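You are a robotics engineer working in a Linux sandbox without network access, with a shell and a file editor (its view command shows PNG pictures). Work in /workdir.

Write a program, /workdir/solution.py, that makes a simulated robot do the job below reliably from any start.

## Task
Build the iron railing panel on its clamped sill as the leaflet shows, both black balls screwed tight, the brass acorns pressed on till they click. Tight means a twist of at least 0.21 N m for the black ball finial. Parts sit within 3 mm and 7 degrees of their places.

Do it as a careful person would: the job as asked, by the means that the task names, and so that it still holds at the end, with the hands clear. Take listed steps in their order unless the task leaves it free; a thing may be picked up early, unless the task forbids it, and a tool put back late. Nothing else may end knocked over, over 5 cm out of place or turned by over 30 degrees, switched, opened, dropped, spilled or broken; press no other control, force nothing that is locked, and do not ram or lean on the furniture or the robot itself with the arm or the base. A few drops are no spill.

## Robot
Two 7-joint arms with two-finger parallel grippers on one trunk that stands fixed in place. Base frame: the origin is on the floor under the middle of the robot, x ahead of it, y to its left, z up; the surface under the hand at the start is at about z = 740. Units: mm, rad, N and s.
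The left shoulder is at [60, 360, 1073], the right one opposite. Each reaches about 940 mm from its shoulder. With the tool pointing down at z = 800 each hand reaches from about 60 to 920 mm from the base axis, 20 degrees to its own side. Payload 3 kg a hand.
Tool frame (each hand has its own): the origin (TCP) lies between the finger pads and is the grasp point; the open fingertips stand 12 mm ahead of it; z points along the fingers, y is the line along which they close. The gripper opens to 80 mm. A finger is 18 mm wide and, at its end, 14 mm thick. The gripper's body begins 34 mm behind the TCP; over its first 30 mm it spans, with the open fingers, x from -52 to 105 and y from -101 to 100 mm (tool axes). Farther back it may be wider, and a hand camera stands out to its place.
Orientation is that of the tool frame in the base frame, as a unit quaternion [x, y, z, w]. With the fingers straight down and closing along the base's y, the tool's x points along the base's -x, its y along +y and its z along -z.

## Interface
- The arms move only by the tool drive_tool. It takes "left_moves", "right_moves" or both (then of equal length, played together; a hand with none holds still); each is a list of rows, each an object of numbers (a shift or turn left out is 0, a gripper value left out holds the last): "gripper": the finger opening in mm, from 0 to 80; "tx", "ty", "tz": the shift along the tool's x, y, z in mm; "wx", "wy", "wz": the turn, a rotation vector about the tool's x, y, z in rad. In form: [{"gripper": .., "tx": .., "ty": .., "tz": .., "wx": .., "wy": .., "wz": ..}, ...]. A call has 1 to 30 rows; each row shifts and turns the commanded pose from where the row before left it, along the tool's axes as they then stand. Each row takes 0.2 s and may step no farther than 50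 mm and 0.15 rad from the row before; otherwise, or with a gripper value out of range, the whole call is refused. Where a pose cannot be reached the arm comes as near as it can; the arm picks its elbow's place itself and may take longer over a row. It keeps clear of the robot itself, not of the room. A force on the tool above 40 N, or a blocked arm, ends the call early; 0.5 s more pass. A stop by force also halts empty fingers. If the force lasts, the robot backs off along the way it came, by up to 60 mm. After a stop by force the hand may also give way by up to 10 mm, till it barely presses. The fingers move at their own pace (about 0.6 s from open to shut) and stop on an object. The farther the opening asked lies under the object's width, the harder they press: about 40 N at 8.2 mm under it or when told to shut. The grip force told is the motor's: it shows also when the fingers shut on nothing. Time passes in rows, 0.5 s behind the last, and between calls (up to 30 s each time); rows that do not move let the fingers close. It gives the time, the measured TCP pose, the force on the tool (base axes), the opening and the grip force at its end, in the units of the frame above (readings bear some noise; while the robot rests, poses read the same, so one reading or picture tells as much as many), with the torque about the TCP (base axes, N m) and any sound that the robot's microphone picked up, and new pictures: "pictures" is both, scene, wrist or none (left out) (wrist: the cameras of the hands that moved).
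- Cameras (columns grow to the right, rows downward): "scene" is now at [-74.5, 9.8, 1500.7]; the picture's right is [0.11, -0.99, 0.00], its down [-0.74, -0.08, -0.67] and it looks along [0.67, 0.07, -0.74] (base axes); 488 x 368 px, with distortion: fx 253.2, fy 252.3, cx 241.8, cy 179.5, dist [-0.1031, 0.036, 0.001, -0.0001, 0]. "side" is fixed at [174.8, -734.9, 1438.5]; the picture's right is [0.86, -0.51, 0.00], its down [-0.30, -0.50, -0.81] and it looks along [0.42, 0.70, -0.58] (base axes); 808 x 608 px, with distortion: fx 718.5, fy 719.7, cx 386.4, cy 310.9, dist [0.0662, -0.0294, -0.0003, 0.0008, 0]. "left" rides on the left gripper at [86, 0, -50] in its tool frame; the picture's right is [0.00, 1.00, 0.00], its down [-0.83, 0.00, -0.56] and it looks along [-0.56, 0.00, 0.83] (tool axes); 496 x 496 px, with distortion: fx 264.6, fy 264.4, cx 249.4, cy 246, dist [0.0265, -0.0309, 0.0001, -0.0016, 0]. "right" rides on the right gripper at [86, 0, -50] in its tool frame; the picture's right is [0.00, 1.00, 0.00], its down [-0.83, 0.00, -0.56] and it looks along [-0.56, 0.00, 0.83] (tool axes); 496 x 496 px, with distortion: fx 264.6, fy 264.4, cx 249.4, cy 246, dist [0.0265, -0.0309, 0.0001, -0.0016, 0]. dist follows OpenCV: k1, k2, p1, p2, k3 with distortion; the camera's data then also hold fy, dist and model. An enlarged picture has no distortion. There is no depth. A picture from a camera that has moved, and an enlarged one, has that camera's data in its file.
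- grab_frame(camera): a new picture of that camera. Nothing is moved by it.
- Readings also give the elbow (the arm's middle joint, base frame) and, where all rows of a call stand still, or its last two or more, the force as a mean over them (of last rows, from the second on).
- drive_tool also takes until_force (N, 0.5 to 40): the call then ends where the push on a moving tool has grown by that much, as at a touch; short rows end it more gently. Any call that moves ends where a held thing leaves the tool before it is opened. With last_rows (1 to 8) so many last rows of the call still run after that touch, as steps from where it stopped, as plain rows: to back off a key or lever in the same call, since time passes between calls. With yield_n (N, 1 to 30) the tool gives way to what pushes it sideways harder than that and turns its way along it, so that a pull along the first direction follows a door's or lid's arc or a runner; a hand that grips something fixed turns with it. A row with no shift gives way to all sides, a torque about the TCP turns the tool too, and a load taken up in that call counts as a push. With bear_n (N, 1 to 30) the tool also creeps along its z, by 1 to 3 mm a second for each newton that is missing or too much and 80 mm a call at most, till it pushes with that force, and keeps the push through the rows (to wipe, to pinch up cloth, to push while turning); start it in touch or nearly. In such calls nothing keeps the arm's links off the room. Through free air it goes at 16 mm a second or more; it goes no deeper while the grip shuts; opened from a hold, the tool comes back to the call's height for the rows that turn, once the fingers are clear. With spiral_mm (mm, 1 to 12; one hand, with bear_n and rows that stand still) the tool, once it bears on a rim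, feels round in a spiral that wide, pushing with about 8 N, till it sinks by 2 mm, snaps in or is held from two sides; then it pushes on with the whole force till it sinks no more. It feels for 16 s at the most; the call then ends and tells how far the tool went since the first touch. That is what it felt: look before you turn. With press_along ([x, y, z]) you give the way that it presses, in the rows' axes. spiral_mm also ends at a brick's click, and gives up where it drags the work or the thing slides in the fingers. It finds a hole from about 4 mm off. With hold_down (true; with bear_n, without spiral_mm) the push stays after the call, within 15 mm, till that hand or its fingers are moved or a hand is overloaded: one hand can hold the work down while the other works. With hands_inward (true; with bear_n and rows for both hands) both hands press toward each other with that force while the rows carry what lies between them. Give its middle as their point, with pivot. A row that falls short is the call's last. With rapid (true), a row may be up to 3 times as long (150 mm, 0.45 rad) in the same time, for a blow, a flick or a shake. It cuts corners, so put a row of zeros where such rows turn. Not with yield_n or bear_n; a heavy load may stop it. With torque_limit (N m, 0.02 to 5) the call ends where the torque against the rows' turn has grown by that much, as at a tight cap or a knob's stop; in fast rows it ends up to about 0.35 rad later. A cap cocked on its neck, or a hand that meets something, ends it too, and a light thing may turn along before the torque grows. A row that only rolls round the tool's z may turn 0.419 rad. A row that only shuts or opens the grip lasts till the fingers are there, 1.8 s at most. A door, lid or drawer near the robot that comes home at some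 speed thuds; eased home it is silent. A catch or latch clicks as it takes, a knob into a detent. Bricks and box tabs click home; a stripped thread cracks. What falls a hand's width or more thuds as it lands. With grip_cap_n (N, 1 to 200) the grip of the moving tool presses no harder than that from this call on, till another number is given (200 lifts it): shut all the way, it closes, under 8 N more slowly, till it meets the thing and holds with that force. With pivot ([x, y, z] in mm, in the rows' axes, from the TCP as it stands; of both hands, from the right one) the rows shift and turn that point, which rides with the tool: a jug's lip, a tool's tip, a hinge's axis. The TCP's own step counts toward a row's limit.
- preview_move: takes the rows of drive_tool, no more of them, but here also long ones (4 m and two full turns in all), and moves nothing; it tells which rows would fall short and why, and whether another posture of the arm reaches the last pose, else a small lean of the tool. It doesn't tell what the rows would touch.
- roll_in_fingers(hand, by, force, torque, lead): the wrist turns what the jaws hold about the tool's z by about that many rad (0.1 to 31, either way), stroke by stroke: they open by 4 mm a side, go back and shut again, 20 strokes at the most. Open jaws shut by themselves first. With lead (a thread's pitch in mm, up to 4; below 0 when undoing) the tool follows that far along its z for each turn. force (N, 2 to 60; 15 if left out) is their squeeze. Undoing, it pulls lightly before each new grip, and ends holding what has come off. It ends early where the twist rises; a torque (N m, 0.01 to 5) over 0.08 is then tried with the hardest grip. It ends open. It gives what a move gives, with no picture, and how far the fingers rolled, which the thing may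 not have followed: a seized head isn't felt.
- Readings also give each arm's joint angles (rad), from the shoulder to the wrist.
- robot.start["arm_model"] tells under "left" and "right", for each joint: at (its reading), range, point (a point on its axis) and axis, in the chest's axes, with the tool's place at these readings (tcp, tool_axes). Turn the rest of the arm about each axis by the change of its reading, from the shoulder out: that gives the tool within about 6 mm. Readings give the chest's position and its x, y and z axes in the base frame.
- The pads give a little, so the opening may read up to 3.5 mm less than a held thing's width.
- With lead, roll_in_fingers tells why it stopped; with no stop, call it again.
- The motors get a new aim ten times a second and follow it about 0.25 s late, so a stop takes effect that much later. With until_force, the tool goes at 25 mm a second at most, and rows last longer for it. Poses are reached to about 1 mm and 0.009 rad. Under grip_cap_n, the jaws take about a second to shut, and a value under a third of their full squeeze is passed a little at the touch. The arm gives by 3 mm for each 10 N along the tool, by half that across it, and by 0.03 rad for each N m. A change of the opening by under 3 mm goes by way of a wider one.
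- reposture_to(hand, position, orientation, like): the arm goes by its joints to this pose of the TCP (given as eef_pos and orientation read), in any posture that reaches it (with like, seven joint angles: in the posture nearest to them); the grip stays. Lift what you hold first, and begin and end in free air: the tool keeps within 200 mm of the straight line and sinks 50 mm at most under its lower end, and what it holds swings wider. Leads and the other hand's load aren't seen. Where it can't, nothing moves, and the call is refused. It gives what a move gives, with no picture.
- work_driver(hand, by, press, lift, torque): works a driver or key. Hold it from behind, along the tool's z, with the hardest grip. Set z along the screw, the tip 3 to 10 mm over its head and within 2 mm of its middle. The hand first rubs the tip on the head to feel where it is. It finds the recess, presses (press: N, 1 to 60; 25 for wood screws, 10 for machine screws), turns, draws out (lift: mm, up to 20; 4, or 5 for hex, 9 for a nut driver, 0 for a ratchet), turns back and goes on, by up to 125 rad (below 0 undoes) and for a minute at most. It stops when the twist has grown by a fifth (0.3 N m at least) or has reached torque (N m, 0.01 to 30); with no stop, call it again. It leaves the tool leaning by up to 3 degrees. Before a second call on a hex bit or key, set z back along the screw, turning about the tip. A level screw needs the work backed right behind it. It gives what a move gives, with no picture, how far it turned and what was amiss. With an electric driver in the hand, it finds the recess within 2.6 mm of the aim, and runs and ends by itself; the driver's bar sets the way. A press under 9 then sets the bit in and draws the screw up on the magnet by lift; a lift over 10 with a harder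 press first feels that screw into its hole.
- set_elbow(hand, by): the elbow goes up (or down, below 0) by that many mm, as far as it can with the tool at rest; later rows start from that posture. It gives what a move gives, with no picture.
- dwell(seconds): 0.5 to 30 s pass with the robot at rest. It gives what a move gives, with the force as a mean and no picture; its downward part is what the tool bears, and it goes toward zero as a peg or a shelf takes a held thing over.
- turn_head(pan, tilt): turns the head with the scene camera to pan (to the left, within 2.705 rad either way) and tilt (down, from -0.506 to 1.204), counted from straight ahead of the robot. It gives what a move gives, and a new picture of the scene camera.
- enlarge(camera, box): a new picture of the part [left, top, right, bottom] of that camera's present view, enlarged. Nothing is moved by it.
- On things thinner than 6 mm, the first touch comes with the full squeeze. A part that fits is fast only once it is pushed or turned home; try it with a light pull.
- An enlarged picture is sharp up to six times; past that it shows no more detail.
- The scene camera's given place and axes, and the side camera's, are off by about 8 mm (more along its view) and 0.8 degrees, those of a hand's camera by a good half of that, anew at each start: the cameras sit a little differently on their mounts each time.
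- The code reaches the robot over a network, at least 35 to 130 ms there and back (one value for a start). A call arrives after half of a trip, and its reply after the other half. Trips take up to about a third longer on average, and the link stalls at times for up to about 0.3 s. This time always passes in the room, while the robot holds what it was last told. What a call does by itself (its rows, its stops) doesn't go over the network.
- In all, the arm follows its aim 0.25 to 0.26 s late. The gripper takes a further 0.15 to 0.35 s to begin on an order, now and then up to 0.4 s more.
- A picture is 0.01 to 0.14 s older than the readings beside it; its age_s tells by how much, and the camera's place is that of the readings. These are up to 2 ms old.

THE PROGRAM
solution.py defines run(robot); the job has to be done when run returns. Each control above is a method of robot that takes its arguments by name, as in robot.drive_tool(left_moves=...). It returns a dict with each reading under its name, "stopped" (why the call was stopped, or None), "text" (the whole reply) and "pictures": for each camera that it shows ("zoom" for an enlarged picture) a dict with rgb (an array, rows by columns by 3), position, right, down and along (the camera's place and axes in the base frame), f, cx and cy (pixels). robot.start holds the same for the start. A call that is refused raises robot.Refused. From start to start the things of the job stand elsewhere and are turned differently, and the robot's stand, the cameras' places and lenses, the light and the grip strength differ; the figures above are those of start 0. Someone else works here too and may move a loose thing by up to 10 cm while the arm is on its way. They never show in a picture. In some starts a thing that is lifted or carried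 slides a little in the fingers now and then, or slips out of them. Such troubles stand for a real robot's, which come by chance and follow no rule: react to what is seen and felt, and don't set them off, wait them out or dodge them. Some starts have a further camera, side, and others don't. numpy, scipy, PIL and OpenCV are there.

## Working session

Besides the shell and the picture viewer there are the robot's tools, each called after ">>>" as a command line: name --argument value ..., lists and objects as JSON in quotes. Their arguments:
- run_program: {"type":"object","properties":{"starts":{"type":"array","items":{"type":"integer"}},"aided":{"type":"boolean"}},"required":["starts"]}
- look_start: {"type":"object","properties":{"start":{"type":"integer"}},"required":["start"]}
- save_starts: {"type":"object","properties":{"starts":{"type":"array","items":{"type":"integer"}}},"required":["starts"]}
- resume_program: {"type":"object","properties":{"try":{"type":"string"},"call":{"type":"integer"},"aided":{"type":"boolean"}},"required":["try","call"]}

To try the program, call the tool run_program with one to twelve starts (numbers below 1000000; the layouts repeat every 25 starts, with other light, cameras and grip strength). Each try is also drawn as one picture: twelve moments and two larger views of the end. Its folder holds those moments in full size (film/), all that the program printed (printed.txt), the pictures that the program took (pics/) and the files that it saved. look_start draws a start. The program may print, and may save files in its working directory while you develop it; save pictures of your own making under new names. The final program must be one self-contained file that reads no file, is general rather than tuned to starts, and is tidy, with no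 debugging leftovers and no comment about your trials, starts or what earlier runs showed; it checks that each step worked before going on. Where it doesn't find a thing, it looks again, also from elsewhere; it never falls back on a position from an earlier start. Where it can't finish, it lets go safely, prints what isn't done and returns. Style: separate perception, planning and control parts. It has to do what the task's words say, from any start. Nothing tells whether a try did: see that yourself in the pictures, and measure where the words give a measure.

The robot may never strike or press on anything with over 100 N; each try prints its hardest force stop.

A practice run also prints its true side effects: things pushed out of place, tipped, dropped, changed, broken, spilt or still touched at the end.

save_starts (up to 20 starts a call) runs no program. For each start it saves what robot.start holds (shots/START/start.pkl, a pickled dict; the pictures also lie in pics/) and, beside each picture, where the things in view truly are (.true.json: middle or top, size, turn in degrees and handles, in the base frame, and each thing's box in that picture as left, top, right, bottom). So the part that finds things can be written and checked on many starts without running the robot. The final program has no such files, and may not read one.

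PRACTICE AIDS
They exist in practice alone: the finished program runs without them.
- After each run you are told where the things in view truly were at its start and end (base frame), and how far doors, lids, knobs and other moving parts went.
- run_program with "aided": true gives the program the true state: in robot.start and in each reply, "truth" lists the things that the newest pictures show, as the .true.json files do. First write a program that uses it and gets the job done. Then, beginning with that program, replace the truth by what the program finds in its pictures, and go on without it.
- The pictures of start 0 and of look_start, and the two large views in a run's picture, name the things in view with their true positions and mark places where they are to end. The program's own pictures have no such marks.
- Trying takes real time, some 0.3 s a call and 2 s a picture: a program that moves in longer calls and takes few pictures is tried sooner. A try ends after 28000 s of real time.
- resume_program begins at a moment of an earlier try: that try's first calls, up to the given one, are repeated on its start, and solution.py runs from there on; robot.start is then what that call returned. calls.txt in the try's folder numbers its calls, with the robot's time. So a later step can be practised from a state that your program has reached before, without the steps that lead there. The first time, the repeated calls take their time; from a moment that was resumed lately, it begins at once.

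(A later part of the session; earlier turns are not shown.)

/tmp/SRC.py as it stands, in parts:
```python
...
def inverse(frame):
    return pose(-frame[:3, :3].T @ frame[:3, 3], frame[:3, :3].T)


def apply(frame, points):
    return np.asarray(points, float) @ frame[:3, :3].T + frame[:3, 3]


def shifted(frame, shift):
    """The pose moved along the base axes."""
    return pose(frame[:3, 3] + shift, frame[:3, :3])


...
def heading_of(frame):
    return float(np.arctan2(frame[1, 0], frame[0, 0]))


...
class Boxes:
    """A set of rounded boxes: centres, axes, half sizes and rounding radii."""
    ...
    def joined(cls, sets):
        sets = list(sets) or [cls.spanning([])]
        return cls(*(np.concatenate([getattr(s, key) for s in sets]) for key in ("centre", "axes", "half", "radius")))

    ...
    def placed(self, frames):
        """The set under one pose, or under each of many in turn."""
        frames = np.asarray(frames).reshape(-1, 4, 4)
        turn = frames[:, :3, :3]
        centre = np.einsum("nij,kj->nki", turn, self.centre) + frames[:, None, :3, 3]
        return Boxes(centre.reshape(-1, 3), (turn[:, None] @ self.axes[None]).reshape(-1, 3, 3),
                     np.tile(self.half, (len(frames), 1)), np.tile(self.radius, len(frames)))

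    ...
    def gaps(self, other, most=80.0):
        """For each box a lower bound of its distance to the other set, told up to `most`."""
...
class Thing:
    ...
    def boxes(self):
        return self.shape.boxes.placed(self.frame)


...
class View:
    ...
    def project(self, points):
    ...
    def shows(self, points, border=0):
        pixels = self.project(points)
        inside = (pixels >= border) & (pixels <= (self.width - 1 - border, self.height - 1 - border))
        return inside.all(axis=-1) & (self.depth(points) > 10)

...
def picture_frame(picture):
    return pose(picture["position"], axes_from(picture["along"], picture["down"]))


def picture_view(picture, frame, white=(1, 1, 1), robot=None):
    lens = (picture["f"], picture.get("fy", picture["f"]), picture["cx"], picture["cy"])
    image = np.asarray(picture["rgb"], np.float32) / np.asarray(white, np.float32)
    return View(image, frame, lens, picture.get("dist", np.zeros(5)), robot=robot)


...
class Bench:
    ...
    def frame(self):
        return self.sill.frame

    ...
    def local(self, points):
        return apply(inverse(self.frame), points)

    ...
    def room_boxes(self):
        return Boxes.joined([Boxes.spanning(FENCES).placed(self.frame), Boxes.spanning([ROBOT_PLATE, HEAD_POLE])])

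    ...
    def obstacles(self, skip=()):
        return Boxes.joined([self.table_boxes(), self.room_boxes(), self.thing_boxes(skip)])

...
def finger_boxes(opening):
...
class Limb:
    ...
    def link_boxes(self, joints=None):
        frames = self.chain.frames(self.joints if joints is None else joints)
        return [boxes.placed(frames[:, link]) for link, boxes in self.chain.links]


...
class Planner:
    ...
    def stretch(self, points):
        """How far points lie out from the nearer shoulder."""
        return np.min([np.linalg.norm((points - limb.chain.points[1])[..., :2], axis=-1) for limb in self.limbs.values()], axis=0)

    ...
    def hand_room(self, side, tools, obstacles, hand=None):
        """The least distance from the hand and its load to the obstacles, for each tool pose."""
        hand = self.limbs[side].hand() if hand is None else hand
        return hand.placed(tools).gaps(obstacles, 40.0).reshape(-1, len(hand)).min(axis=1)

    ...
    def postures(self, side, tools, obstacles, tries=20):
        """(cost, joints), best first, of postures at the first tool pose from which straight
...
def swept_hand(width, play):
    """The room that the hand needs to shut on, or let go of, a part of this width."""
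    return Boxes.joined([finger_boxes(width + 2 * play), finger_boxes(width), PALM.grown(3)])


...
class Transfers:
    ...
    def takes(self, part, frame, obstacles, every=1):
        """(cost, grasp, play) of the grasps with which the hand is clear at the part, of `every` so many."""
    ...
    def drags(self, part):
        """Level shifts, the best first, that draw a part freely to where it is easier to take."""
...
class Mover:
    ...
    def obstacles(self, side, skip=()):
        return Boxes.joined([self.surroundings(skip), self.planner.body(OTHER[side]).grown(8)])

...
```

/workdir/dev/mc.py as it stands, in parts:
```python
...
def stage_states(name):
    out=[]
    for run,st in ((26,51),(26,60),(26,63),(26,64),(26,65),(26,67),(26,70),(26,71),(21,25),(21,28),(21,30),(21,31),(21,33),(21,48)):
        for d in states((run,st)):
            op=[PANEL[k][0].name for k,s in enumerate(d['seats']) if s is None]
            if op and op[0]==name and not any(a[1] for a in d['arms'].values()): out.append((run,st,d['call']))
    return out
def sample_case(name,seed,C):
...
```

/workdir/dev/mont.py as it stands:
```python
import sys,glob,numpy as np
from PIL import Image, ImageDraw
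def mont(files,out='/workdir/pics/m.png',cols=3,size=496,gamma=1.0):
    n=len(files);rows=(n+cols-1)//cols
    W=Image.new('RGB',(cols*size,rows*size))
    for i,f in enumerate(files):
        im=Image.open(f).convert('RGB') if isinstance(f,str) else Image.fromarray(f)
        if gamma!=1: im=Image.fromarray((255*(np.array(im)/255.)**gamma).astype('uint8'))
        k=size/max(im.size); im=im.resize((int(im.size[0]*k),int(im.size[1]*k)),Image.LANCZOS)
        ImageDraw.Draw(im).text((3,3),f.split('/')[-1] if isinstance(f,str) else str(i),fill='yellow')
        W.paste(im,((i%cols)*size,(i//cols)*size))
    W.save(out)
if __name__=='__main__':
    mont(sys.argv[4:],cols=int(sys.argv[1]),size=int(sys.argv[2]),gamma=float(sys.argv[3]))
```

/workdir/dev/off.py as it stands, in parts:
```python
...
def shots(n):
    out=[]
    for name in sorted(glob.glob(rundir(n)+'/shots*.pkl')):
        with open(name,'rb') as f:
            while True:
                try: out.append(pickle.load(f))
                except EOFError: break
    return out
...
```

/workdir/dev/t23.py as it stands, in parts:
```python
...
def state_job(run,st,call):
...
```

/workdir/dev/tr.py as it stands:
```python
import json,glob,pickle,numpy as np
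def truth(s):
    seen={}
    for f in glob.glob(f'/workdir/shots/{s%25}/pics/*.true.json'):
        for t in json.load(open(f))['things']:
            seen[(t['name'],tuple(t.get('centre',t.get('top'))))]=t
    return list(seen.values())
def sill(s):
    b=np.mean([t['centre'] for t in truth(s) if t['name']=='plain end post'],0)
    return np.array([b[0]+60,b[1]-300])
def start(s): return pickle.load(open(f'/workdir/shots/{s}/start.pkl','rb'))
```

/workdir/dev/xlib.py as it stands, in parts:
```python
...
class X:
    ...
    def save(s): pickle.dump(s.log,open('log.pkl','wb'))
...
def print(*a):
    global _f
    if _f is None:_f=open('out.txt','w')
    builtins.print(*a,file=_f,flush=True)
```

```bash
cd /workdir; cat src/36_bench.py; cat dev/mc.py; cat dev/chk.py
```

```text
# ======================================================================
# Perception: what lies where on the bench
# ======================================================================

class Bench:
    """The bench, placed by the sill, with the things known on it."""

    def __init__(self, sill):
        self.sill = Thing(SILL, sill, "fixed")
        self.things = [self.sill]
        self.mistakes = []

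    @property
    def frame(self):
        return self.sill.frame

    @property
    def level(self):
        return self.frame[2, 3]

    def point(self, x, y, z=0.0):
        return apply(self.frame, (x, y, z))

    def local(self, points):
        return apply(inverse(self.frame), points)

    def inside(self, points):
        """How far points lie within the table's edges."""
        x, y = np.moveaxis(self.local(points)[..., :2], -1, 0)
        return np.minimum(np.minimum(x - BENCH_TOP[0], BENCH_TOP[1] - x), np.minimum(y - BENCH_TOP[2], BENCH_TOP[3] - y))

    def present(self, skip=()):
        return [t for t in self.things if t.state not in ("missing", "held") and t not in skip]

    def of(self, shape, state):
        return [t for t in self.things if t.shape is shape and t.state == state]

    def table_boxes(self):
        return Boxes.spanning([(*BENCH_TOP, -60, 0)]).placed(self.frame)

    def room_boxes(self):
        return Boxes.joined([Boxes.spanning(FENCES).placed(self.frame), Boxes.spanning([ROBOT_PLATE, HEAD_POLE])])

    def thing_boxes(self, skip=()):
        return Boxes.joined(t.boxes() for t in self.present(skip))

    def obstacles(self, skip=()):
        return Boxes.joined([self.table_boxes(), self.room_boxes(), self.thing_boxes(skip)])

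    def ground(self, point, shape):
        """The point under this one that a thing of this shape would rest on."""
        tops = Boxes.joined(t.boxes() for t in self.things if t.shape in (RACK, BLOCK) and shape in KIT + UPRIGHTS)
        drop = ray_hits(np.r_[point[:2], self.level + 100], -EZ[None], tops)[0]
        return np.r_[point[:2], self.level + max(0.0, 100 - drop) + (6.0 if shape is RAIL else 0.0)]

    def sight(self, view, colour, point, reach, skip=(), on_table=False):
        """The view with all masked that hides a thing at `point` or could be mistaken for it."""
        others = self.present(skip)
        alike = [t for t in others if t.shape.colour == colour or (colour == "walnut" and t.shape.colour == "iron")]
        solid, dark = view.robot
        front = view.distances(Boxes.joined([solid] + [t.boxes() for t in others if t not in alike and t is not self.sill]))
        grid = np.stack(np.meshgrid(np.linspace(0, view.width - 1, 40), np.linspace(0, view.height - 1, 40)), axis=-1)
        rays = view.rays(grid)
        sink = np.maximum(-rays[:, 2], 1e-3)

        def spread(values):
            return sample(values.reshape(40, 40).astype(np.float32), np.stack(np.meshgrid(
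                np.linspace(0, 39, view.width), np.linspace(0, 39, view.height)), axis=-1))

        limit = np.maximum(view.eye[2] - point[2], 0) / sink if view.eye[2] > point[2] + 30 else np.full(len(rays), 1e4)
        blocked = front < spread(np.minimum(limit, np.linalg.norm(point - view.eye) + reach / 2))
        if colour == "iron":
            blocked |= view.distances(dark) < 1e5
        if on_table:
            blocked |= spread(self.inside(view.eye + rays * ((view.eye[2] - self.level) / sink)[:, None])) < 3
        canvas = np.zeros(blocked.shape, np.uint8)
        for thing in alike:
            view.paint(canvas, thing.shape.pieces + thing.shape.rough, thing.frame)
        grow = 2 * int(np.clip(0.9 * view.scale(point), 1, 3)) + 1
        screens = Boxes.joined(t.boxes() for t in others if t.shape in (SILL, RACK, BLOCK, RAIL))
        return Sight(view, view.valid & ~blocked & (cv2.dilate(canvas, np.ones((grow, grow), np.uint8)) == 0), screens)

    def sights_of(self, thing, views):
        return [self.sight(view, thing.shape.colour, thing.middle, thing.shape.reach, [thing])
                for view in views if view.shows(thing.points).mean() > 0.1]

    def candidates(self, shape, views, centre, half, rests, headings=None):
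        """For each way of resting the best (score, pose) of the shape within `half` mm of `centre`."""
        pixel = 2.5 if shape is RAIL else float(np.clip(shape.reach / 32, 1.0, 4.0))
        ground = self.ground(centre, shape)
        spot = ground + EZ * apply(rests[0], shape.middle)[2]
        near = [view for view in views if view.shows(spot, -0.5 * half * view.scale(spot)) and view.eye[2] > spot[2] + 60]
        tall = shape is LEAFLET
        flats = [self.sight(view.flattened(spot, half + shape.reach * (1.5 if tall else 1), pixel), shape.colour, spot,
                            shape.reach, on_table=not tall) for view in near]
        flats = sorted(flats, key=lambda flat: -flat.open.sum() * (flat.view.eye[2] - spot[2]) ** 2
                       / np.linalg.norm(flat.view.eye - spot) ** 3)[:3]
        if sum((flat.evidence(shape.colour) > 0).sum() for flat in flats) * pixel ** 2 < 100:
            return []
        found = []
        for rest in rests:
            period = shape.period if abs(rest[2, 2]) > 0.99 else 2 * np.pi
            turns = np.arange(0, period + 1e-6, np.clip(3.5 * pixel / shape.reach, 0.03, 0.4))
            poses = [pose(ground, rotation(EZ * heading)) @ rest
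                     for heading in (turns if headings is None else headings)]
            found.append(match_templates(shape, poses, flats, pixel, half))
        return sorted(found, key=lambda entry: -entry[0])

    def refine(self, thing, views, shift=4.0, turn=0.15, free=False):
        """A fit of the thing's pose; unless it is let `free`, one that stands stays upright and the rail keeps its roll."""
        if thing.shape is RAIL and not free:
            freedom = without_spin(freedom_of(shift, turn), RAIL, thing.frame)
        elif thing.frame[2, 2] > 0.99999 and not free:
            freedom = freedom_of((shift, shift, 0), (0, 0, 0 if thing.shape in (BAR, POST, ACORN) else turn))
        elif thing.shape is ACORN:
            freedom = without_spin(freedom_of(shift, turn), ACORN, thing.frame)
        else:
            freedom = freedom_of(shift, turn)
        return fit_outline(thing.shape, thing.frame, self.sights_of(thing, views), freedom, shift)

    def find_fixture(self, shape, views, centre, half, swing):
        """The fit of a fixed thing within `half` mm of a point and `swing` rad of the sill's heading."""
        headings = heading_of(self.frame) + np.arange(-swing, swing + 0.01, 0.05)
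        for _ in range(2):
            found = self.candidates(shape, views, centre, half, shape.rests, headings)
            if not found:
                return Fit(pose(centre), 0.0, 0.0)
            centre, half = found[0][1][:3, 3], half / 3
        return self.refine(Thing(shape, found[0][1]), views, shape.reach / 15 + 2, 0.02 + swing / 5)

    def polish(self, part, views):
        """The best fit from the part's pose and from other poses that look much like it."""
        shape, sights = part.shape, self.sights_of(part, views)
        best = self.refine(part, views, free=shape is RAIL)
        if shape is RAIL:
            best = self.likeliest_roll(part, best.frame, sights)
        elif shape in UPRIGHTS and best.frame[2, 2] < 0.99:
            best = fit_either_way(shape, best.frame, sights, freedom_of(4.0, 0.15))
        elif shape is SCROLL and best.match < 0.9:
            for roll, rise in ((0, 6), (0, -4), (0.45, 3), (-0.45, 3), (0.9, 5), (-0.9, 5), (1.57, 6)):
                start = shifted(turned_about(part.frame, part.middle, roll * part.frame[:3, 2]), EZ * rise)
                fit = fit_outline(shape, start, sights, freedom_of(4.0, 0.15), 4.0)
                if fit.match > best.match + 0.01 and fit.seen > 0.6 * best.seen:
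                    best = fit
        return Fit(self.rested(shape, best.frame), best.seen, best.match)

    def likeliest_roll(self, rail, frame, sights):
        """The fit of the rail near this pose: flat if it may be, else on edge or rolled against something."""
        along = frame[:3, 1]
        level = pose(frame[:3, 3], axes_from(np.cross(np.cross(along, EZ), along), along))
        best, lead = Fit(frame, 0.0, 0.0), 0.0
        for roll, rise in itertools.product((0, np.pi / 2, 0.45, -0.45, 0.9, -0.9), (0, 6, -6)):
            start, steady = shifted(level @ turned(EY * roll), EZ * rise), roll in (0, np.pi / 2)
            freedom = without_spin(freedom_of(4.0, 0.05), RAIL, start) if steady else freedom_of(4.0, 0.15)
            fit = fit_outline(RAIL, start, sights, freedom, 4.0)
            merit = fit.match - (0.08 * (roll != 0) if steady or self.propped(rail, fit.frame) else 0.3)
            if merit > lead and fit.seen > 0.6 * best.seen:
                best, lead = fit, merit
            if lead > 0.9:
                break
        return best

    def propped(self, rail, frame):
        """Whether the rail leans on something in this pose; the battens count only if its edge is down on the table."""
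        raised = apply(frame, RAIL.points)[:, 2].min() > self.level + 6
        return RAIL.boxes.placed(frame).gaps(self.thing_boxes([rail] + self.of(BATTEN, "fixed") * int(raised))).min() < 4

    def rested(self, shape, frame):
        """The pose laid flat where it nearly is so on the table or the battens, and never sunk into the table."""
        middle, heights = apply(frame, shape.middle), apply(frame, shape.points)[:, 2]
        axis = frame[:3, np.abs(frame[2, :3]).argmax()]
        flat = turned_about(frame, middle, np.cross(axis * np.sign(axis[2]), EZ))
        for base in (self.level, self.level + BATTEN.points[:, 2].max()):
            flat = shifted(flat, EZ * (base - apply(flat, shape.points)[:, 2].min()))
            if np.abs(apply(flat, shape.points)[:, 2] - heights).max() < 2.2:
                return flat
        return shifted(frame, EZ * max(0.0, self.level - heights.min()))

    def stains(self, colour, views, skip=()):
        """The spots of this colour on the table that no known thing explains, the largest first."""
        pixel = 3.0
        centre = self.point(np.mean(BENCH_TOP[:2]), 0, 12)
        flats = [self.sight(view.flattened(centre, (380, 630), pixel), colour, centre, 3000, skip, True) for view in views]
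        share = sum(flat.evidence(colour) for flat in flats) / np.maximum(sum(flat.open.astype(int) for flat in flats), 1)
        solid = cv2.morphologyEx((share > 0.05).astype(np.uint8), cv2.MORPH_OPEN, np.ones((2, 2), np.uint8))
        heat = cv2.GaussianBlur(solid.astype(np.float32), (0, 0), 14 / pixel)
        spots = []
        while heat.max() > 0.1 and len(spots) < 30:
            row, column = np.unravel_index(heat.argmax(), heat.shape)
            spots.append(centre + pixel * np.array([column - heat.shape[1] // 2, heat.shape[0] // 2 - row, 0]))
            cv2.circle(heat, (int(column), int(row)), int(45 / pixel), 0.0, -1)
        return spots

    def search(self, shape, views, spot, half, rests):
        """The best fit of the shape lying near the spot; the usual way of resting is favoured."""
        best, lead = Fit(np.eye(4), 0.0, 0.0), 0.0
        for score, frame in self.candidates(shape, views, spot, half, rests)[:3]:
            if score > 0.05:
                fit = self.refine(Thing(shape, frame), views, 5.0, 0.2, free=shape is RAIL)
                merit = fit.match + (0.12 if frame[2, 2] > 0.99999 else 0.0)
                if fit.seen > 0.12 and merit > lead and self.can_lie(shape, fit.frame):
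                    best, lead = fit, merit
        return best

    def can_lie(self, shape, frame):
        """Whether the pose is neither sunk into the bench nor shared with another part."""
        core = Boxes.spanning([(0,) * 6]).placed(pose(apply(frame, shape.middle)))
        parts = Boxes.joined(thing.boxes() for thing in self.present() if thing.state != "fixed")
        return core.gaps(self.obstacles()).min() > -1 and shape.boxes.placed(frame).gaps(parts).min() > -7

    def perches(self, shape):
        """The poses in which such a part may stand off the table: in a socket, or on the panel."""
        if shape is RAIL or shape in FINIALS:
            return [shifted(self.frame @ place, EZ * lift) for other, place in PANEL if other is shape
                    for lift in range(0, 25 if shape is RAIL else 13, 4)]
        return [thing.frame @ pose(socket, rotation(EZ * turn)) for thing in self.things
                for socket in SOCKETS.get(thing.shape.name, ()) for turn in np.arange(0, shape.period, np.pi / 2)]

    def vacant(self, shape, frame):
        """Whether no known part has its foot where this one would have it."""
        return all(apart(thing.frame, frame)[0] > 14 for thing in self.present()
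                   if thing.state != "fixed" and (thing.shape is RAIL) == (shape is RAIL))

    def mistaken(self, shape, frame, within):
        """Whether such a part has been looked for in vain at this place."""
        middle = apply(frame, shape.middle)
        return any(other is shape and np.linalg.norm(place - middle) < within for other, place in self.mistakes)

    def locate_perched(self, part, views):
        """Looks for a missing part on the perches near the place where it was last."""
        shape, fits = part.shape, []
        for frame in self.perches(shape):
            if apart(frame, part.frame)[0] < 200 and self.vacant(shape, frame) and not self.mistaken(shape, frame, 3.0):
                fits.append(self.refine(Thing(shape, frame), views, 2.0, 0.02))
                log('  perch', shape.name, self.local(frame[:3, 3]), '%.2f %.2f' % (fits[-1].seen, fits[-1].match))
        fits = [fit for fit in fits if fit.good(0.65, 0.15)]
        if fits:
            part.frame, part.state, part.views = max(fits, key=lambda fit: fit.match).frame, "loose", []

    def locate(self, views):
        """Looks for the missing parts in the views."""
        for part in self.things:
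            if part.state == "missing":
                self.locate_perched(part, views)
        for shape, usual in ((RAIL, True), (BALL, True), (ACORN, True), (SCROLL, True), (POST, True), (BAR, True),
                             (SCROLL, False), (BALL, False), (ACORN, False), (POST, False), (BAR, False)):
            wanted, fits = self.of(shape, "missing"), []
            for spot in self.stains(shape.colour, views) if wanted else ():
                if any(np.linalg.norm(apply(fit.frame, shape.middle) - spot) < shape.reach for fit in fits):
                    continue
                fit = self.search(shape, views, spot, max(25.0, 0.85 * shape.reach), shape.rests[:1 if usual else None])
                if fit.good(0.5) and not self.mistaken(shape, fit.frame, 8.0):
                    fits.append(fit)
                if sum(fit.match > 0.8 for fit in fits) >= len(wanted):
                    break
            for fit in sorted(fits, key=lambda fit: -fit.match):
                log('  found?', shape.name, self.local(apply(fit.frame, shape.middle)), '%.2f %.2f' % (fit.seen, fit.match))
                if wanted and self.can_lie(shape, fit.frame):
                    part = wanted.pop()
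                    part.frame, part.state, part.views = fit.frame, "loose", []
                    part.frame = self.polish(part, views).frame
from t23 import *
def stage_states(name):
    out=[]
    for run,st in ((26,51),(26,60),(26,63),(26,64),(26,65),(26,67),(26,70),(26,71),(21,25),(21,28),(21,30),(21,31),(21,33),(21,48)):
        for d in states((run,st)):
            op=[PANEL[k][0].name for k,s in enumerate(d['seats']) if s is None]
            if op and op[0]==name and not any(a[1] for a in d['arms'].values()): out.append((run,st,d['call']))
    return out
def sample_case(name,seed,C):
    rng=np.random.default_rng(seed);key=C[rng.integers(len(C))]
    job=state_job(*key);b=job.bench;shape=SHAPES[name]
    P=b.of(shape,'loose')
    if not P: return None
    p=P[rng.integers(len(P))]
    while True:
        xy=(rng.normal(0,70),rng.uniform(-220,220)) if rng.random()<.55 else (rng.uniform(-200,270),rng.uniform(-540,540))
        rest=shape.rests[0]
        if shape in FINIALS: rest=shape.rests[rng.integers(len(shape.rests))]
        spin=turned(EZ*rng.integers(8)*shape.period) if shape is not RAIL else np.eye(4)
        f=b.frame@pose((*xy,0),rotation(EZ*rng.uniform(0,7)))@rest@spin
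        for lift in (0,6,12,28):
            g=shifted(f,EZ*lift);gap=shape.boxes.placed(g).gaps(b.thing_boxes([p])).min()
            under=200-ray_hits(apply(g,shape.middle)*(1,1,0)+EZ*(b.level+200),-EZ[None],b.obstacles([p]))[0]
            if gap>-.3 and abs(under-lift)<1 and b.inside(apply(g,shape.points)).min()>0:
                p.frame=g;return job,p,key
def chain(job,p):
    b=job.bench;steps=[]
    for k in range(6):
        if job.onward(p): return True,steps
        w=job.way_round(p)
        d=job.transfers.drag(p) if w is None or w.grasp.cost>=SKEW_COST else None
        if d:
            sh=d[1].tools[2][:3,3]-d[1].tools[1][:3,3];p.frame=shifted(p.frame,sh);steps.append('drag%d'%np.linalg.norm(sh))
            if p.shape.boxes.placed(g:=shifted(p.frame,EZ*(b.level-p.points[:,2].min()))).gaps(b.thing_boxes([p])).min()>0: p.frame=g
        elif w: p.frame=w.berth.frame;steps.append(w.berth.kind+'%.0f'%w.cost)
        else: return False,steps
    return False,steps
if __name__=='__main__':
    for name in sys.argv[3:]:
        C=stage_states(name);ok=n=0;t0=time.time();hist={}
        for seed in range(int(sys.argv[1]),int(sys.argv[2])):
            c=sample_case(name,seed,C)
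            if not c: continue
            job,p,key=c;m=job.bench.local(p.middle);ax=p.frame[:3,1 if p.shape is RAIL else 2];st=job.mover.planner.stretch(p.middle)
            good,steps=chain(job,p);n+=1;ok+=good
            k='+'.join(s.rstrip('0123456789') for s in steps) if good else 'FAIL';hist[k]=hist.get(k,0)+1
            if not good or len(steps)>2: print(' ',name,seed,'ok' if good else 'FAIL',m.round(),'ax',ax.round(1),'str %.0f'%st,steps,'fitted',sum(s.part is not None for s in job.seats),flush=True)
        print(name,ok,n,hist,'%.0f s'%(time.time()-t0),flush=True)
# usage: chk.py RUN -> short account of each try of the batch
import sys,glob,re,collections
for d in sorted(glob.glob('/workdir/runs/%03d_*'%int(sys.argv[1])),key=lambda d:int(d.split('start')[1])):
    P=open(d+'/printed.txt').read().strip().split('\n');O=open(d+'/out.txt').read()
    c=collections.Counter(l[9:] for l in P if l.startswith('Setback'))
    T=open(d+'/trace.txt').read()
    t=re.findall(r'-- call (\d+) t ([\d.]+)',O)
    print(d.split('start')[1],'(%d)'%(int(d.split('start')[1])%25),[l for l in P if not l.startswith('Setback')][-2:],t[-1:] ,'hook',O.count('width 19.5'),'drag',O.count('\ndrag'),'leant',T.count('leant'),'refused',T.count('REFUSED'),'thud',T.count('thud'),'Traceback',O.count('Traceback'))
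    for k,v in c.items(): print('      ',v,k[:150])
```

```bash
cd /workdir/dev; cat t23.py | head -50; cat off.py | head -80; cat ed.py
```

```text
from off import *
from t6 import Fake
def state_job(run,st,call):
    with open(rundir((run,st))+'/states.pkl','rb') as f:
        while True:
            d=pickle.load(f)
            if d['call']==call: break
    r=Fake();r.start=tr.start(st%25);r.start['arm_model']=d['arm_model'];job=Job(r)
    b=job.mover.bench=bench_of(d['things']);job.mover.unseen=Boxes.spanning([]);job.set_up(b)
    for s,k in zip(job.seats,d['seats']): s.part=None if k is None else b.things[k]
    for side,a in job.arms.items():
        aim,k,g,gap=d['arms'][side]
        if 'joints' in d: a.limb.joints,a.limb.tool=d['joints'][side]
        else:
            P=job.mover.planner.postures(side,[aim],Boxes.spanning([]))
            if P: a.limb.joints,a.limb.tool=P[0][1],aim
        if k: a.part=b.things[k];a.grasp=Grasp(g[0],g[1],square=g[2],hooked=len(g)>3 and g[3]);a.note_load();a.part.frame=a.limb.tool@inverse(g[0])
    return job
if __name__=='__main__':
    job=state_job(13,18,533);b=job.bench;arm=job.arms['left'];p=arm.part
    for t in b.things: print(t.shape.name,t.state,b.local(t.middle).round(),end='; ')
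    for spots in job.transfers.table_berths(p,10):
        bs=job.resting_berths(p,spots,True)
        L=job.transfers.landings(p.shape,[(0.,arm.grasp)],bs,b.obstacles([p]))
        print(b.local(spots[0].frame[:3,3]),heading_of(spots[0].frame),spots[0].cost,len(L),job.transfers.landing('left',p,arm.grasp,bs) is not None)
import glob,pickle,sys,time,types
sys.path.insert(0,'/workdir/dev')
exec(compile('\n\n'.join(open(f).read() for f in sorted(glob.glob('/workdir/src/[0-9]*.py'))),'SRC','exec'),globals())
open('/tmp/SRC.py','w').write('\n\n'.join(open(f).read() for f in sorted(glob.glob('/workdir/src/[0-9]*.py'))))
import tr
from mont import mont
from PIL import Image
np.set_printoptions(precision=2,suppress=True,linewidth=170)
log=print
SHAPES={s.name:s for s in (SCROLL,BAR,POST,RAIL,BALL,ACORN,LEAFLET,RACK,BLOCK,BATTEN,SILL)}
def rundir(n): return glob.glob(f'/workdir/runs/{n:03d}_*')[0] if isinstance(n,int) else '/workdir/runs/%03d_start%d'%n
def shots(n):
    out=[]
    for name in sorted(glob.glob(rundir(n)+'/shots*.pkl')):
        with open(name,'rb') as f:
            while True:
                try: out.append(pickle.load(f))
                except EOFError: break
    return out
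def states(n):
    out=[]
    with open(rundir(n)+'/states.pkl','rb') as f:
        while True:
            try: out.append(pickle.load(f))
            except EOFError: return out
def view(d):
    p=dict(d['picture']);p['rgb']=cv2.imdecode(p['rgb'],cv2.IMREAD_COLOR)
    v=picture_view(p,d['frame'],d['white'],tuple(Boxes(*x) for x in d['robot']));v.rgb=p['rgb'];v.n=d['n'];return v
def bench_of(things):
    b=Bench(things[0][1]);b.things+= [Thing(SHAPES[n],f,s) for n,f,s in things[1:]];return b
def show(v,things=(),sight=None,k=1):
    im=(np.clip(v.image*(.72,.62,.48),0,1)**.75*255).astype('uint8')
    if sight is not None: im[~sight.open]=(im[~sight.open]*.5+(0,0,90)).astype('uint8')
    im=cv2.resize(im,None,fx=k,fy=k,interpolation=cv2.INTER_CUBIC)
    for t in things:
        p,_=outline(v,t.shape,t.frame)
        if len(p):
            for u in (v.project(apply(t.frame,p))+.5)*k-.5:
                if 0<=u[0]<im.shape[1]-1 and 0<=u[1]<im.shape[0]-1: im[int(round(u[1])),int(round(u[0]))]=(0,255,0)
    return im
def sub(path,*pairs):
    path='/workdir/src/'+path
    s=open(path).read()
    for a,b in pairs:
        assert a in s,(path,a)
        s=s.replace(a,b)
    open(path,'w').write(s)
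def cut(path,a,b,new):
    path='/workdir/src/'+path
    s=open(path).read();i=s.index(a);j=s.index(b,i) if b else len(s)
    open(path,'w').write(s[:i]+new+s[j:])
```

```bash
cd /workdir/dev; cat > t40.py <<'E'
from mc import *
for name,seeds in (('bar',(18,20,48,49,46)),('post',(3,18,20,28)),('rail',(6,8,17,48,49)),('acorn',(0,20,26,27,45,56,3))):
    C=stage_states(name)
    for seed in seeds:
        job,p,key=sample_case(name,seed,C);b=job.bench;T=job.transfers
        obs=b.obstacles([p]);tk=T.takes(p,p.frame,obs)
        dr=T.drags(p)
        L=b.of(LEAFLET,'fixed')[0]
        print(name,seed,key,b.local(p.middle).round(),'leaflet',b.local(L.frame[:3,3]).round(),'%.2f'%(heading_of(L.frame)-heading_of(b.frame)),'takes',len(tk),'drags',len(dr),'str %.0f'%job.mover.planner.stretch(p.middle),flush=True)
        if tk:
            why={}
            for c,g,play in sorted(tk,key=lambda t:t[0])[:60]:
                tool=p.frame@g.hold
                tools = np.array([shifted(tool, EZ * height) for height in range(0, 229, 12)])
                hand, load = swept_hand(g.width, play), p.shape.boxes.placed(inverse(g.hold))
                P=job.mover.planner
                room = P.hand_room(None, tools, obs, hand)
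                wide = Boxes.joined([hand, finger_boxes(80)])
                free = np.minimum(P.hand_room(None, tools, p.shape.boxes.placed(p.frame), wide),P.hand_room(None, tools, obs, Boxes.joined([wide, load]))) > TRAVEL_ROOM + 1
                free[:4]=False;top=int(free.argmax())
                k='nofree' if not free[top] else 'room' if room[:top].min()<LANDING_MARGIN else 'ok' if any(P.postures(s,[tools[top],tool],obs) for s in SIDES) else 'posture'
                why[k]=why.get(k,0)+1
            print('   ',why)
E
python3 t40.py
```

```text
bar 18 (21, 33, 287) [75. 76.  8.] leaflet [275. -81.   0.] 0.22 takes 0 drags 16 str 638
bar 20 (21, 33, 287) [ 88. -35.   8.] leaflet [275. -81.   0.] 0.22 takes 0 drags 17 str 686
bar 48 (26, 60, 430) [77. 30.  8.] leaflet [311. -68.   0.] 0.08 takes 0 drags 27 str 616
bar 49 (26, 51, 370) [ 72. 400.   8.] leaflet [255.  66.   0.] 0.08 takes 0 drags 10 str 576
bar 46 (26, 71, 315) [25.  1. 14.] leaflet [271. -94.   0.] -0.24 takes 0 drags 29 str 560
post 3 (21, 31, 485) [ 70. -55.   8.] leaflet [280. -99.   0.] 0.11 takes 0 drags 30 str 661
post 18 (21, 33, 421) [75. 76.  8.] leaflet [275. -81.   0.] 0.22 takes 0 drags 16 str 638
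post 20 (21, 33, 421) [ 88. -35.   8.] leaflet [275. -81.   0.] 0.22 takes 0 drags 17 str 686
post 28 (21, 28, 411) [122.  -9.   8.] leaflet [281. -13.   0.] -0.09 takes 0 drags 20 str 695
rail 6 (26, 70, 500) [ 85. -80.   4.] leaflet [294.  40.   0.] 0.08 takes 0 drags 12 str 622
rail 8 (21, 30, 568) [ 61. -83.   4.] leaflet [285. -71.   0.] -0.28 takes 0 drags 12 str 460
rail 17 (21, 30, 576) [ 74. -21.   4.] leaflet [285. -71.   0.] -0.28 takes 0 drags 13 str 501
rail 48 (26, 60, 554) [113.  45.   4.] leaflet [311. -68.   0.] 0.08 takes 2 drags 10 str 640
    {'posture': 2}
rail 49 (26, 51, 539) [ 85. -81.   4.] leaflet [255.  66.   0.] 0.08 takes 0 drags 7 str 640
acorn 0 (21, 31, 880) [143.  47.  14.] leaflet [280. -99.   0.] 0.11 takes 3 drags 25 str 711
    {'room': 2, 'posture': 1}
acorn 20 (21, 33, 813) [98. 10. 21.] leaflet [275. -81.   0.] 0.22 takes 4 drags 34 str 687
    {'room': 2, 'posture': 2}
acorn 26 (21, 33, 813) [81. 94. 14.] leaflet [275. -81.   0.] 0.22 takes 0 drags 31 str 636
acorn 27 (26, 51, 784) [ 68. -78.  14.] leaflet [255.  66.   0.] 0.08 takes 7 drags 30 str 625
    {'posture': 5, 'room': 2}
acorn 45 (21, 33, 897) [ 80. -99.  14.] leaflet [275. -81.   0.] 0.22 takes 6 drags 34 str 648
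    {'posture': 3, 'room': 3}
acorn 56 (26, 65, 817) [125.  99.  14.] leaflet [320.  55.   0.] -0.04 takes 112 drags 48 str 649
    {'posture': 46, 'room': 14}
acorn 3 (21, 31, 801) [29. 36. 27.] leaflet [280. -99.   0.] 0.11 takes 7 drags 33 str 615
    {'room': 7}
```

```bash
cd /workdir; grep -n -i "leant\|blocked" runs/026_start70/trace.txt | cut -c1-420 | head -8; grep -n -i "leant\|blocked\|force" runs/026_start70/printed.txt | cut -c1-300 | head; ls runs/032_start70 runs/032_start70/pics | head -30; cat dev/tr.py; grep -l "leant" runs/*/trace.txt
```

```text
556:556 1131/2.7 948.2 reposture_to {'hand': 'left'} ['the left forearm leant on something, up to 34 N', 'stops so far: 1', 'stopped (left hand): the arm was blocked; the commanded pose is now the measured one', [359.9, 304.4, 1129.9], [0.6, -1.6, -1.4], 79.8, 0.2]
557:557 1137/4.0 950.3 reposture_to {'hand': 'right'} ['the left forearm leant on something, up to 13 N', 'stops so far: 1', [424.7, -104.4, 958.0], [1.0, -0.2, -4.5], 24.7, 39.2]
558:558 1140/3.0 951.8 reposture_to {'hand': 'right'} ['the left forearm leant on something, up to 7 N', 'stops so far: 1', [425.0, -104.7, 806.1], [0.0, 0.0, -4.1], 24.7, 39.2]
559:559 1147/7.6 956.1 drive_tool {'right_moves': 18, 'until_force': 3.0} ['the left forearm leant on something, up to 8 N', 'stops so far: 1', "stopped in row 18 (right hand): the force on the tool changed by as much as was asked; the commanded pose now lies on the row's line, as far along as the tool got", [424.7, -105.0, 757.8], [0.1, 0.9, -4.7], 24.7, 38.9]
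560:560 1149/1.6 957.3 drive_tool {'right_moves': [{'gripper': 39.0}]} ['the left forearm leant on something, up to 5 N', 'stops so far: 1', [424.9, -105.0, 757.9], [-0.5, -0.3, 0.0], 38.7, 0.1]
561:561 1150/1.1 958.7 drive_tool {'right_moves': 4} ['the left forearm leant on something, up to 8 N', 'stops so far: 1', [424.9, -105.8, 805.0], [-0.2, -0.9, -0.8], 38.7, 0.0]
562:562 1151/1.2 960.5 drive_tool {'right_moves': [{'gripper': 80.0}]} ['the left forearm leant on something, up to 5 N', 'stops so far: 1', [425.0, -106.0, 804.9], [0.2, 0.1, -0.3], 79.8, 0.0]
563:563 1153/1.7 963.1 reposture_to {'hand': 'right'} ['the left forearm leant on something, up to 5 N', 'stops so far: 1', [412.0, -104.5, 916.0], [0.1, -0.2, -0.1], 79.8, 0.0]
2:Setback: the left arm was stopped: stopped (left hand): the arm was blocked; the commanded pose is now the measured one.
runs/032_start70:
calls.txt
film
film.png
pics
printed.txt
solution.py

runs/032_start70/pics:
611_scene.json
611_scene.png
612_scene.json
612_scene.png
613_side.json
613_side.png
import json,glob,pickle,numpy as np
def truth(s):
    seen={}
    for f in glob.glob(f'/workdir/shots/{s%25}/pics/*.true.json'):
        for t in json.load(open(f))['things']:
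            seen[(t['name'],tuple(t.get('centre',t.get('top'))))]=t
    return list(seen.values())
def sill(s):
    b=np.mean([t['centre'] for t in truth(s) if t['name']=='plain end post'],0)
    return np.array([b[0]+60,b[1]-300])
def start(s): return pickle.load(open(f'/workdir/shots/{s}/start.pkl','rb'))
runs/010_start11/trace.txt
runs/010_start18/trace.txt
runs/026_start70/trace.txt
```

```bash
cd /workdir/dev; cat > t41.py <<'E'
from t23 import *
S=shots((26,70))
job=state_job(26,70,500);b=job.bench
print('bench',b.frame[:3,3],heading_of(b.frame))
for d in S:
    if 540<d['call']<590:
        j=d['joints']['left'];L=job.arms['left'].limb
        bx=Boxes.joined(L.link_boxes(j))
        print(d['call'],d['name'],j,'tool',d['tools']['left'][:3,3])
        if 556<d['call']<570:
            for k in range(len(bx)):
                a=bx.centre[k]-bx.axes[k][:,2]*bx.half[k][2];c=bx.centre[k]+bx.axes[k][:,2]*bx.half[k][2]
                print('    link',k,a.round(),c.round(),bx.radius[k],'local',b.local(a).round(),b.local(c).round())
            print('   gaps to room',bx.gaps(b.room_boxes(),300))
E
python3 t41.py; grep -n "leant" ../runs/010_start11/trace.txt ../runs/010_start18/trace.txt | cut -c1-330 | head -8; sed -n 550,557p ../runs/026_start70/trace.txt | cut -c1-260;  sed -n 578,586p ../runs/026_start70/trace.txt | cut -c1-260
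```

```text
bench [565.09 -80.1  740.07] -0.006473659593100416
../runs/010_start11/trace.txt:79:79 146/4.7 130.4 drive_tool {'left_moves': 20, 'until_force': 3.0} ['the left forearm leant on something, up to 5 N', "stopped in row 20 (left hand): the force on the tool changed by as much as was asked; the commanded pose now lies on the row's line, as far along as the tool got", [560.4, 520.2,
../runs/010_start18/trace.txt:82:82 149/4.5 133.7 drive_tool {'left_moves': 20, 'until_force': 3.0} ['the left forearm leant on something, up to 4 N', "stopped in row 20 (left hand): the force on the tool changed by as much as was asked; the commanded pose now lies on the row's line, as far along as the tool got", [559.0, 619.2,
550 1115/6.5 941.0 drive_tool {'right_moves': 13} [[448.3, -79.7, 912.3], [-0.1, 0.3, -5.4], 24.7, 39.5]
551 1118/2.6 942.2 reposture_to {'hand': 'right'} [[448.0, -80.3, 957.2], [1.1, 0.9, -5.0], 24.7, 38.9]
552 1121/3.6 943.7 reposture_to {'hand': 'right'} [[565.7, -80.9, 957.1], [-0.2, 1.0, -4.1], 24.7, 39.2]
553 1123/1.9 944.8 dwell {'seconds': 0.5} []
554 1125/1.8 None grab_frame {'camera': 'right'} []
555 1128/2.9 946.7 drive_tool {'left_moves': [{'gripper': 80.0}]} [[330.3, 344.9, 1129.6], [0.1, 0.2, -1.2], 79.8, 0.0]
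556 1131/2.7 948.2 reposture_to {'hand': 'left'} ['the left forearm leant on something, up to 34 N', 'stops so far: 1', 'stopped (left hand): the arm was blocked; the commanded pose is now the measured one', [359.9, 304.4, 1129.9], [0.6, -1.6, -1.4], 79.8, 0.2
557 1137/4.0 950.3 reposture_to {'hand': 'right'} ['the left forearm leant on something, up to 13 N', 'stops so far: 1', [424.7, -104.4, 958.0], [1.0, -0.2, -4.5], 24.7, 39.2]
578 1197/1.3 None grab_frame {'camera': 'right'} []
579 1199/1.4 995.5 drive_tool {'right_moves': [{'gripper': 39.0}]} ['the left forearm leant on something, up to 5 N', 'stops so far: 1', [424.8, -104.6, 807.0], [-0.7, 0.4, 0.0], 39.6, 0.1]
580 1200/0.8 996.2 drive_tool {'right_moves': [{'tx': 0.004, 'ty': 0.216, 'wz': 0.001}]} ['the left forearm leant on something, up to 5 N', 'stops so far: 1', [424.8, -104.5, 807.0], [-0.4, 0.7, 0.4], 39.6, 0.0]
581 1202/2.2 998.8 drive_tool {'right_moves': 10, 'until_force': 5.0} ['the left forearm leant on something, up to 5 N', 'stops so far: 1', [425.0, -105.1, 759.3], [-0.1, 0.4, 0.5], 39.6, 0.0]
582 1204/2.2 1000.0 drive_tool {'right_moves': [{'gripper': 0.0}]} ['the left forearm leant on something, up to 5 N', 'stops so far: 1', [424.7, -105.3, 759.3], [-0.7, -0.5, 0.4], 24.6, 39.2]
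583 1208/3.5 1001.4 drive_tool {'right_moves': 4} ['the left forearm leant on something, up to 7 N', 'stops so far: 1', [424.7, -104.5, 806.8], [0.5, 0.5, -5.2], 24.6, 39.1]
584 1212/4.1 1003.0 reposture_to {'hand': 'right'} ['the left forearm leant on something, up to 8 N', 'stops so far: 1', [423.8, -105.3, 959.0], [0.8, -0.3, -5.2], 24.6, 38.8]
585 1216/3.8 1004.5 reposture_to {'hand': 'right'} ['the left forearm leant on something, up to 5 N', 'stops so far: 1', [565.3, -81.3, 959.2], [-0.6, 0.8, -4.2], 24.6, 39.3]
586 1218/2.1 1005.6 dwell {'seconds': 0.5} ['stops so far: 1']
```

```bash
cd /workdir/dev; ls -la ../runs/026_start70/ | head -20; grep -n "^55[4-7] \|^55[4-7]\." ../runs/026_start70/calls.txt | cut -c1-500; sed -n 553,558p ../runs/026_start70/calls.txt | cut -c1-500; cat > t41.py <<'E'
from t23 import *
S=shots((26,70))
print(len(S),[d['call'] for d in S][-5:])
E
python3 t41.py
```

```text
total 2276
drwxr-xr-x  2 agent agent    4096 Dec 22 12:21 .
drwxr-xr-x 60 agent agent    4096 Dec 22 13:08 ..
-rw-r--r--  1 agent agent   21190 Jan  1  1970 calls.txt
-rw-r--r--  1 agent agent 1498683 Jan  1  1970 film.png
-rw-r--r--  1 agent agent   14633 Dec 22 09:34 out.txt
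-rw-r--r--  1 agent agent     204 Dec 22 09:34 printed.txt
-rw-r--r--  1 agent agent  150237 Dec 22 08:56 solution.py
-rw-r--r--  1 agent agent  516341 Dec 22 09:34 states.pkl
-rw-r--r--  1 agent agent  105708 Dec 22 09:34 trace.txt
554:554 944.9 s grab_frame
555:555 946.7 s drive_tool
556:556 948.2 s reposture_to
557:557 950.3 s reposture_to
553 944.8 s dwell
554 944.9 s grab_frame
555 946.7 s drive_tool
556 948.2 s reposture_to
557 950.3 s reposture_to
558 951.8 s reposture_to
0 []
```

```bash
cd /workdir/dev; cat > t42.py <<'E'
from t23 import *
import json
job=state_job(26,70,500);b=job.bench
ims=[]
for n in ('611_scene','612_scene','613_side'):
    J=json.load(open(f'../runs/032_start70/pics/{n}.json'));im=np.array(Image.open(f'../runs/032_start70/pics/{n}.png').convert('RGB'))
    print({k:v for k,v in J.items()})
    c=J.get('camera_data',J)
    try:
        p=dict(c);p['rgb']=im
        v=picture_view(p,picture_frame(p))
    except Exception as e: print('ERR',e);continue
    k=2 if 'scene' in n else 1
    im=cv2.resize(im,None,fx=k,fy=k,interpolation=cv2.INTER_CUBIC)
    for y,col in ((688,(255,0,0)),):
      for z in (-740,0,400,760):
        P=apply(b.frame,[(x,y,z) for x in range(-1200,541,15)]+[(540,yy,z) for yy in range(-900,688,15)])
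        ok=v.shows(P)
        for u in v.project(P[ok])*k: cv2.circle(im,(int(u[0]),int(u[1])),1,col,-1)
    ims.append(im)
H=max(i.shape[0] for i in ims)
Image.fromarray(np.vstack([np.hstack([ims[0],ims[1]]),np.pad(ims[2],((0,0),(0,ims[0].shape[1]*2-ims[2].shape[1]),(0,0)))])).save('../pics/m.png')
E
python3 t42.py
```

```text
{'position': [-111.5, 81.6, 1526.7], 'right': [0.8418, -0.5398, -0.0001], 'down': [-0.3059, -0.4768, -0.8241], 'along': [0.4448, 0.6937, -0.5664], 'f': 270.9, 'cx': 241.8, 'cy': 179.5, 'fy': 269.9, 'dist': [-0.1031, 0.036, 0.001, -0.0001, 0], 'model': 'radial', 'age_s': 0.068}
{'position': [-166.8, 100.0, 1536.7], 'right': [0.9996, 0.03, -0.0001], 'down': [0.0143, -0.4796, -0.8774], 'along': [-0.0264, 0.877, -0.4798], 'f': 270.9, 'cx': 241.8, 'cy': 179.5, 'fy': 269.9, 'dist': [-0.1031, 0.036, 0.001, -0.0001, 0], 'model': 'radial', 'age_s': 0.085}
{'position': [113.9, -701.2, 1590.5], 'right': [0.8005, -0.5993, 0.0], 'down': [-0.4688, -0.6262, -0.6229], 'along': [0.3733, 0.4987, -0.7823], 'f': 689.1, 'cx': 386.4, 'cy': 310.9, 'fy': 690.2, 'dist': [0.0662, -0.0294, -0.0003, 0.0008, 0], 'model': 'radial', 'age_s': 0.082}
```

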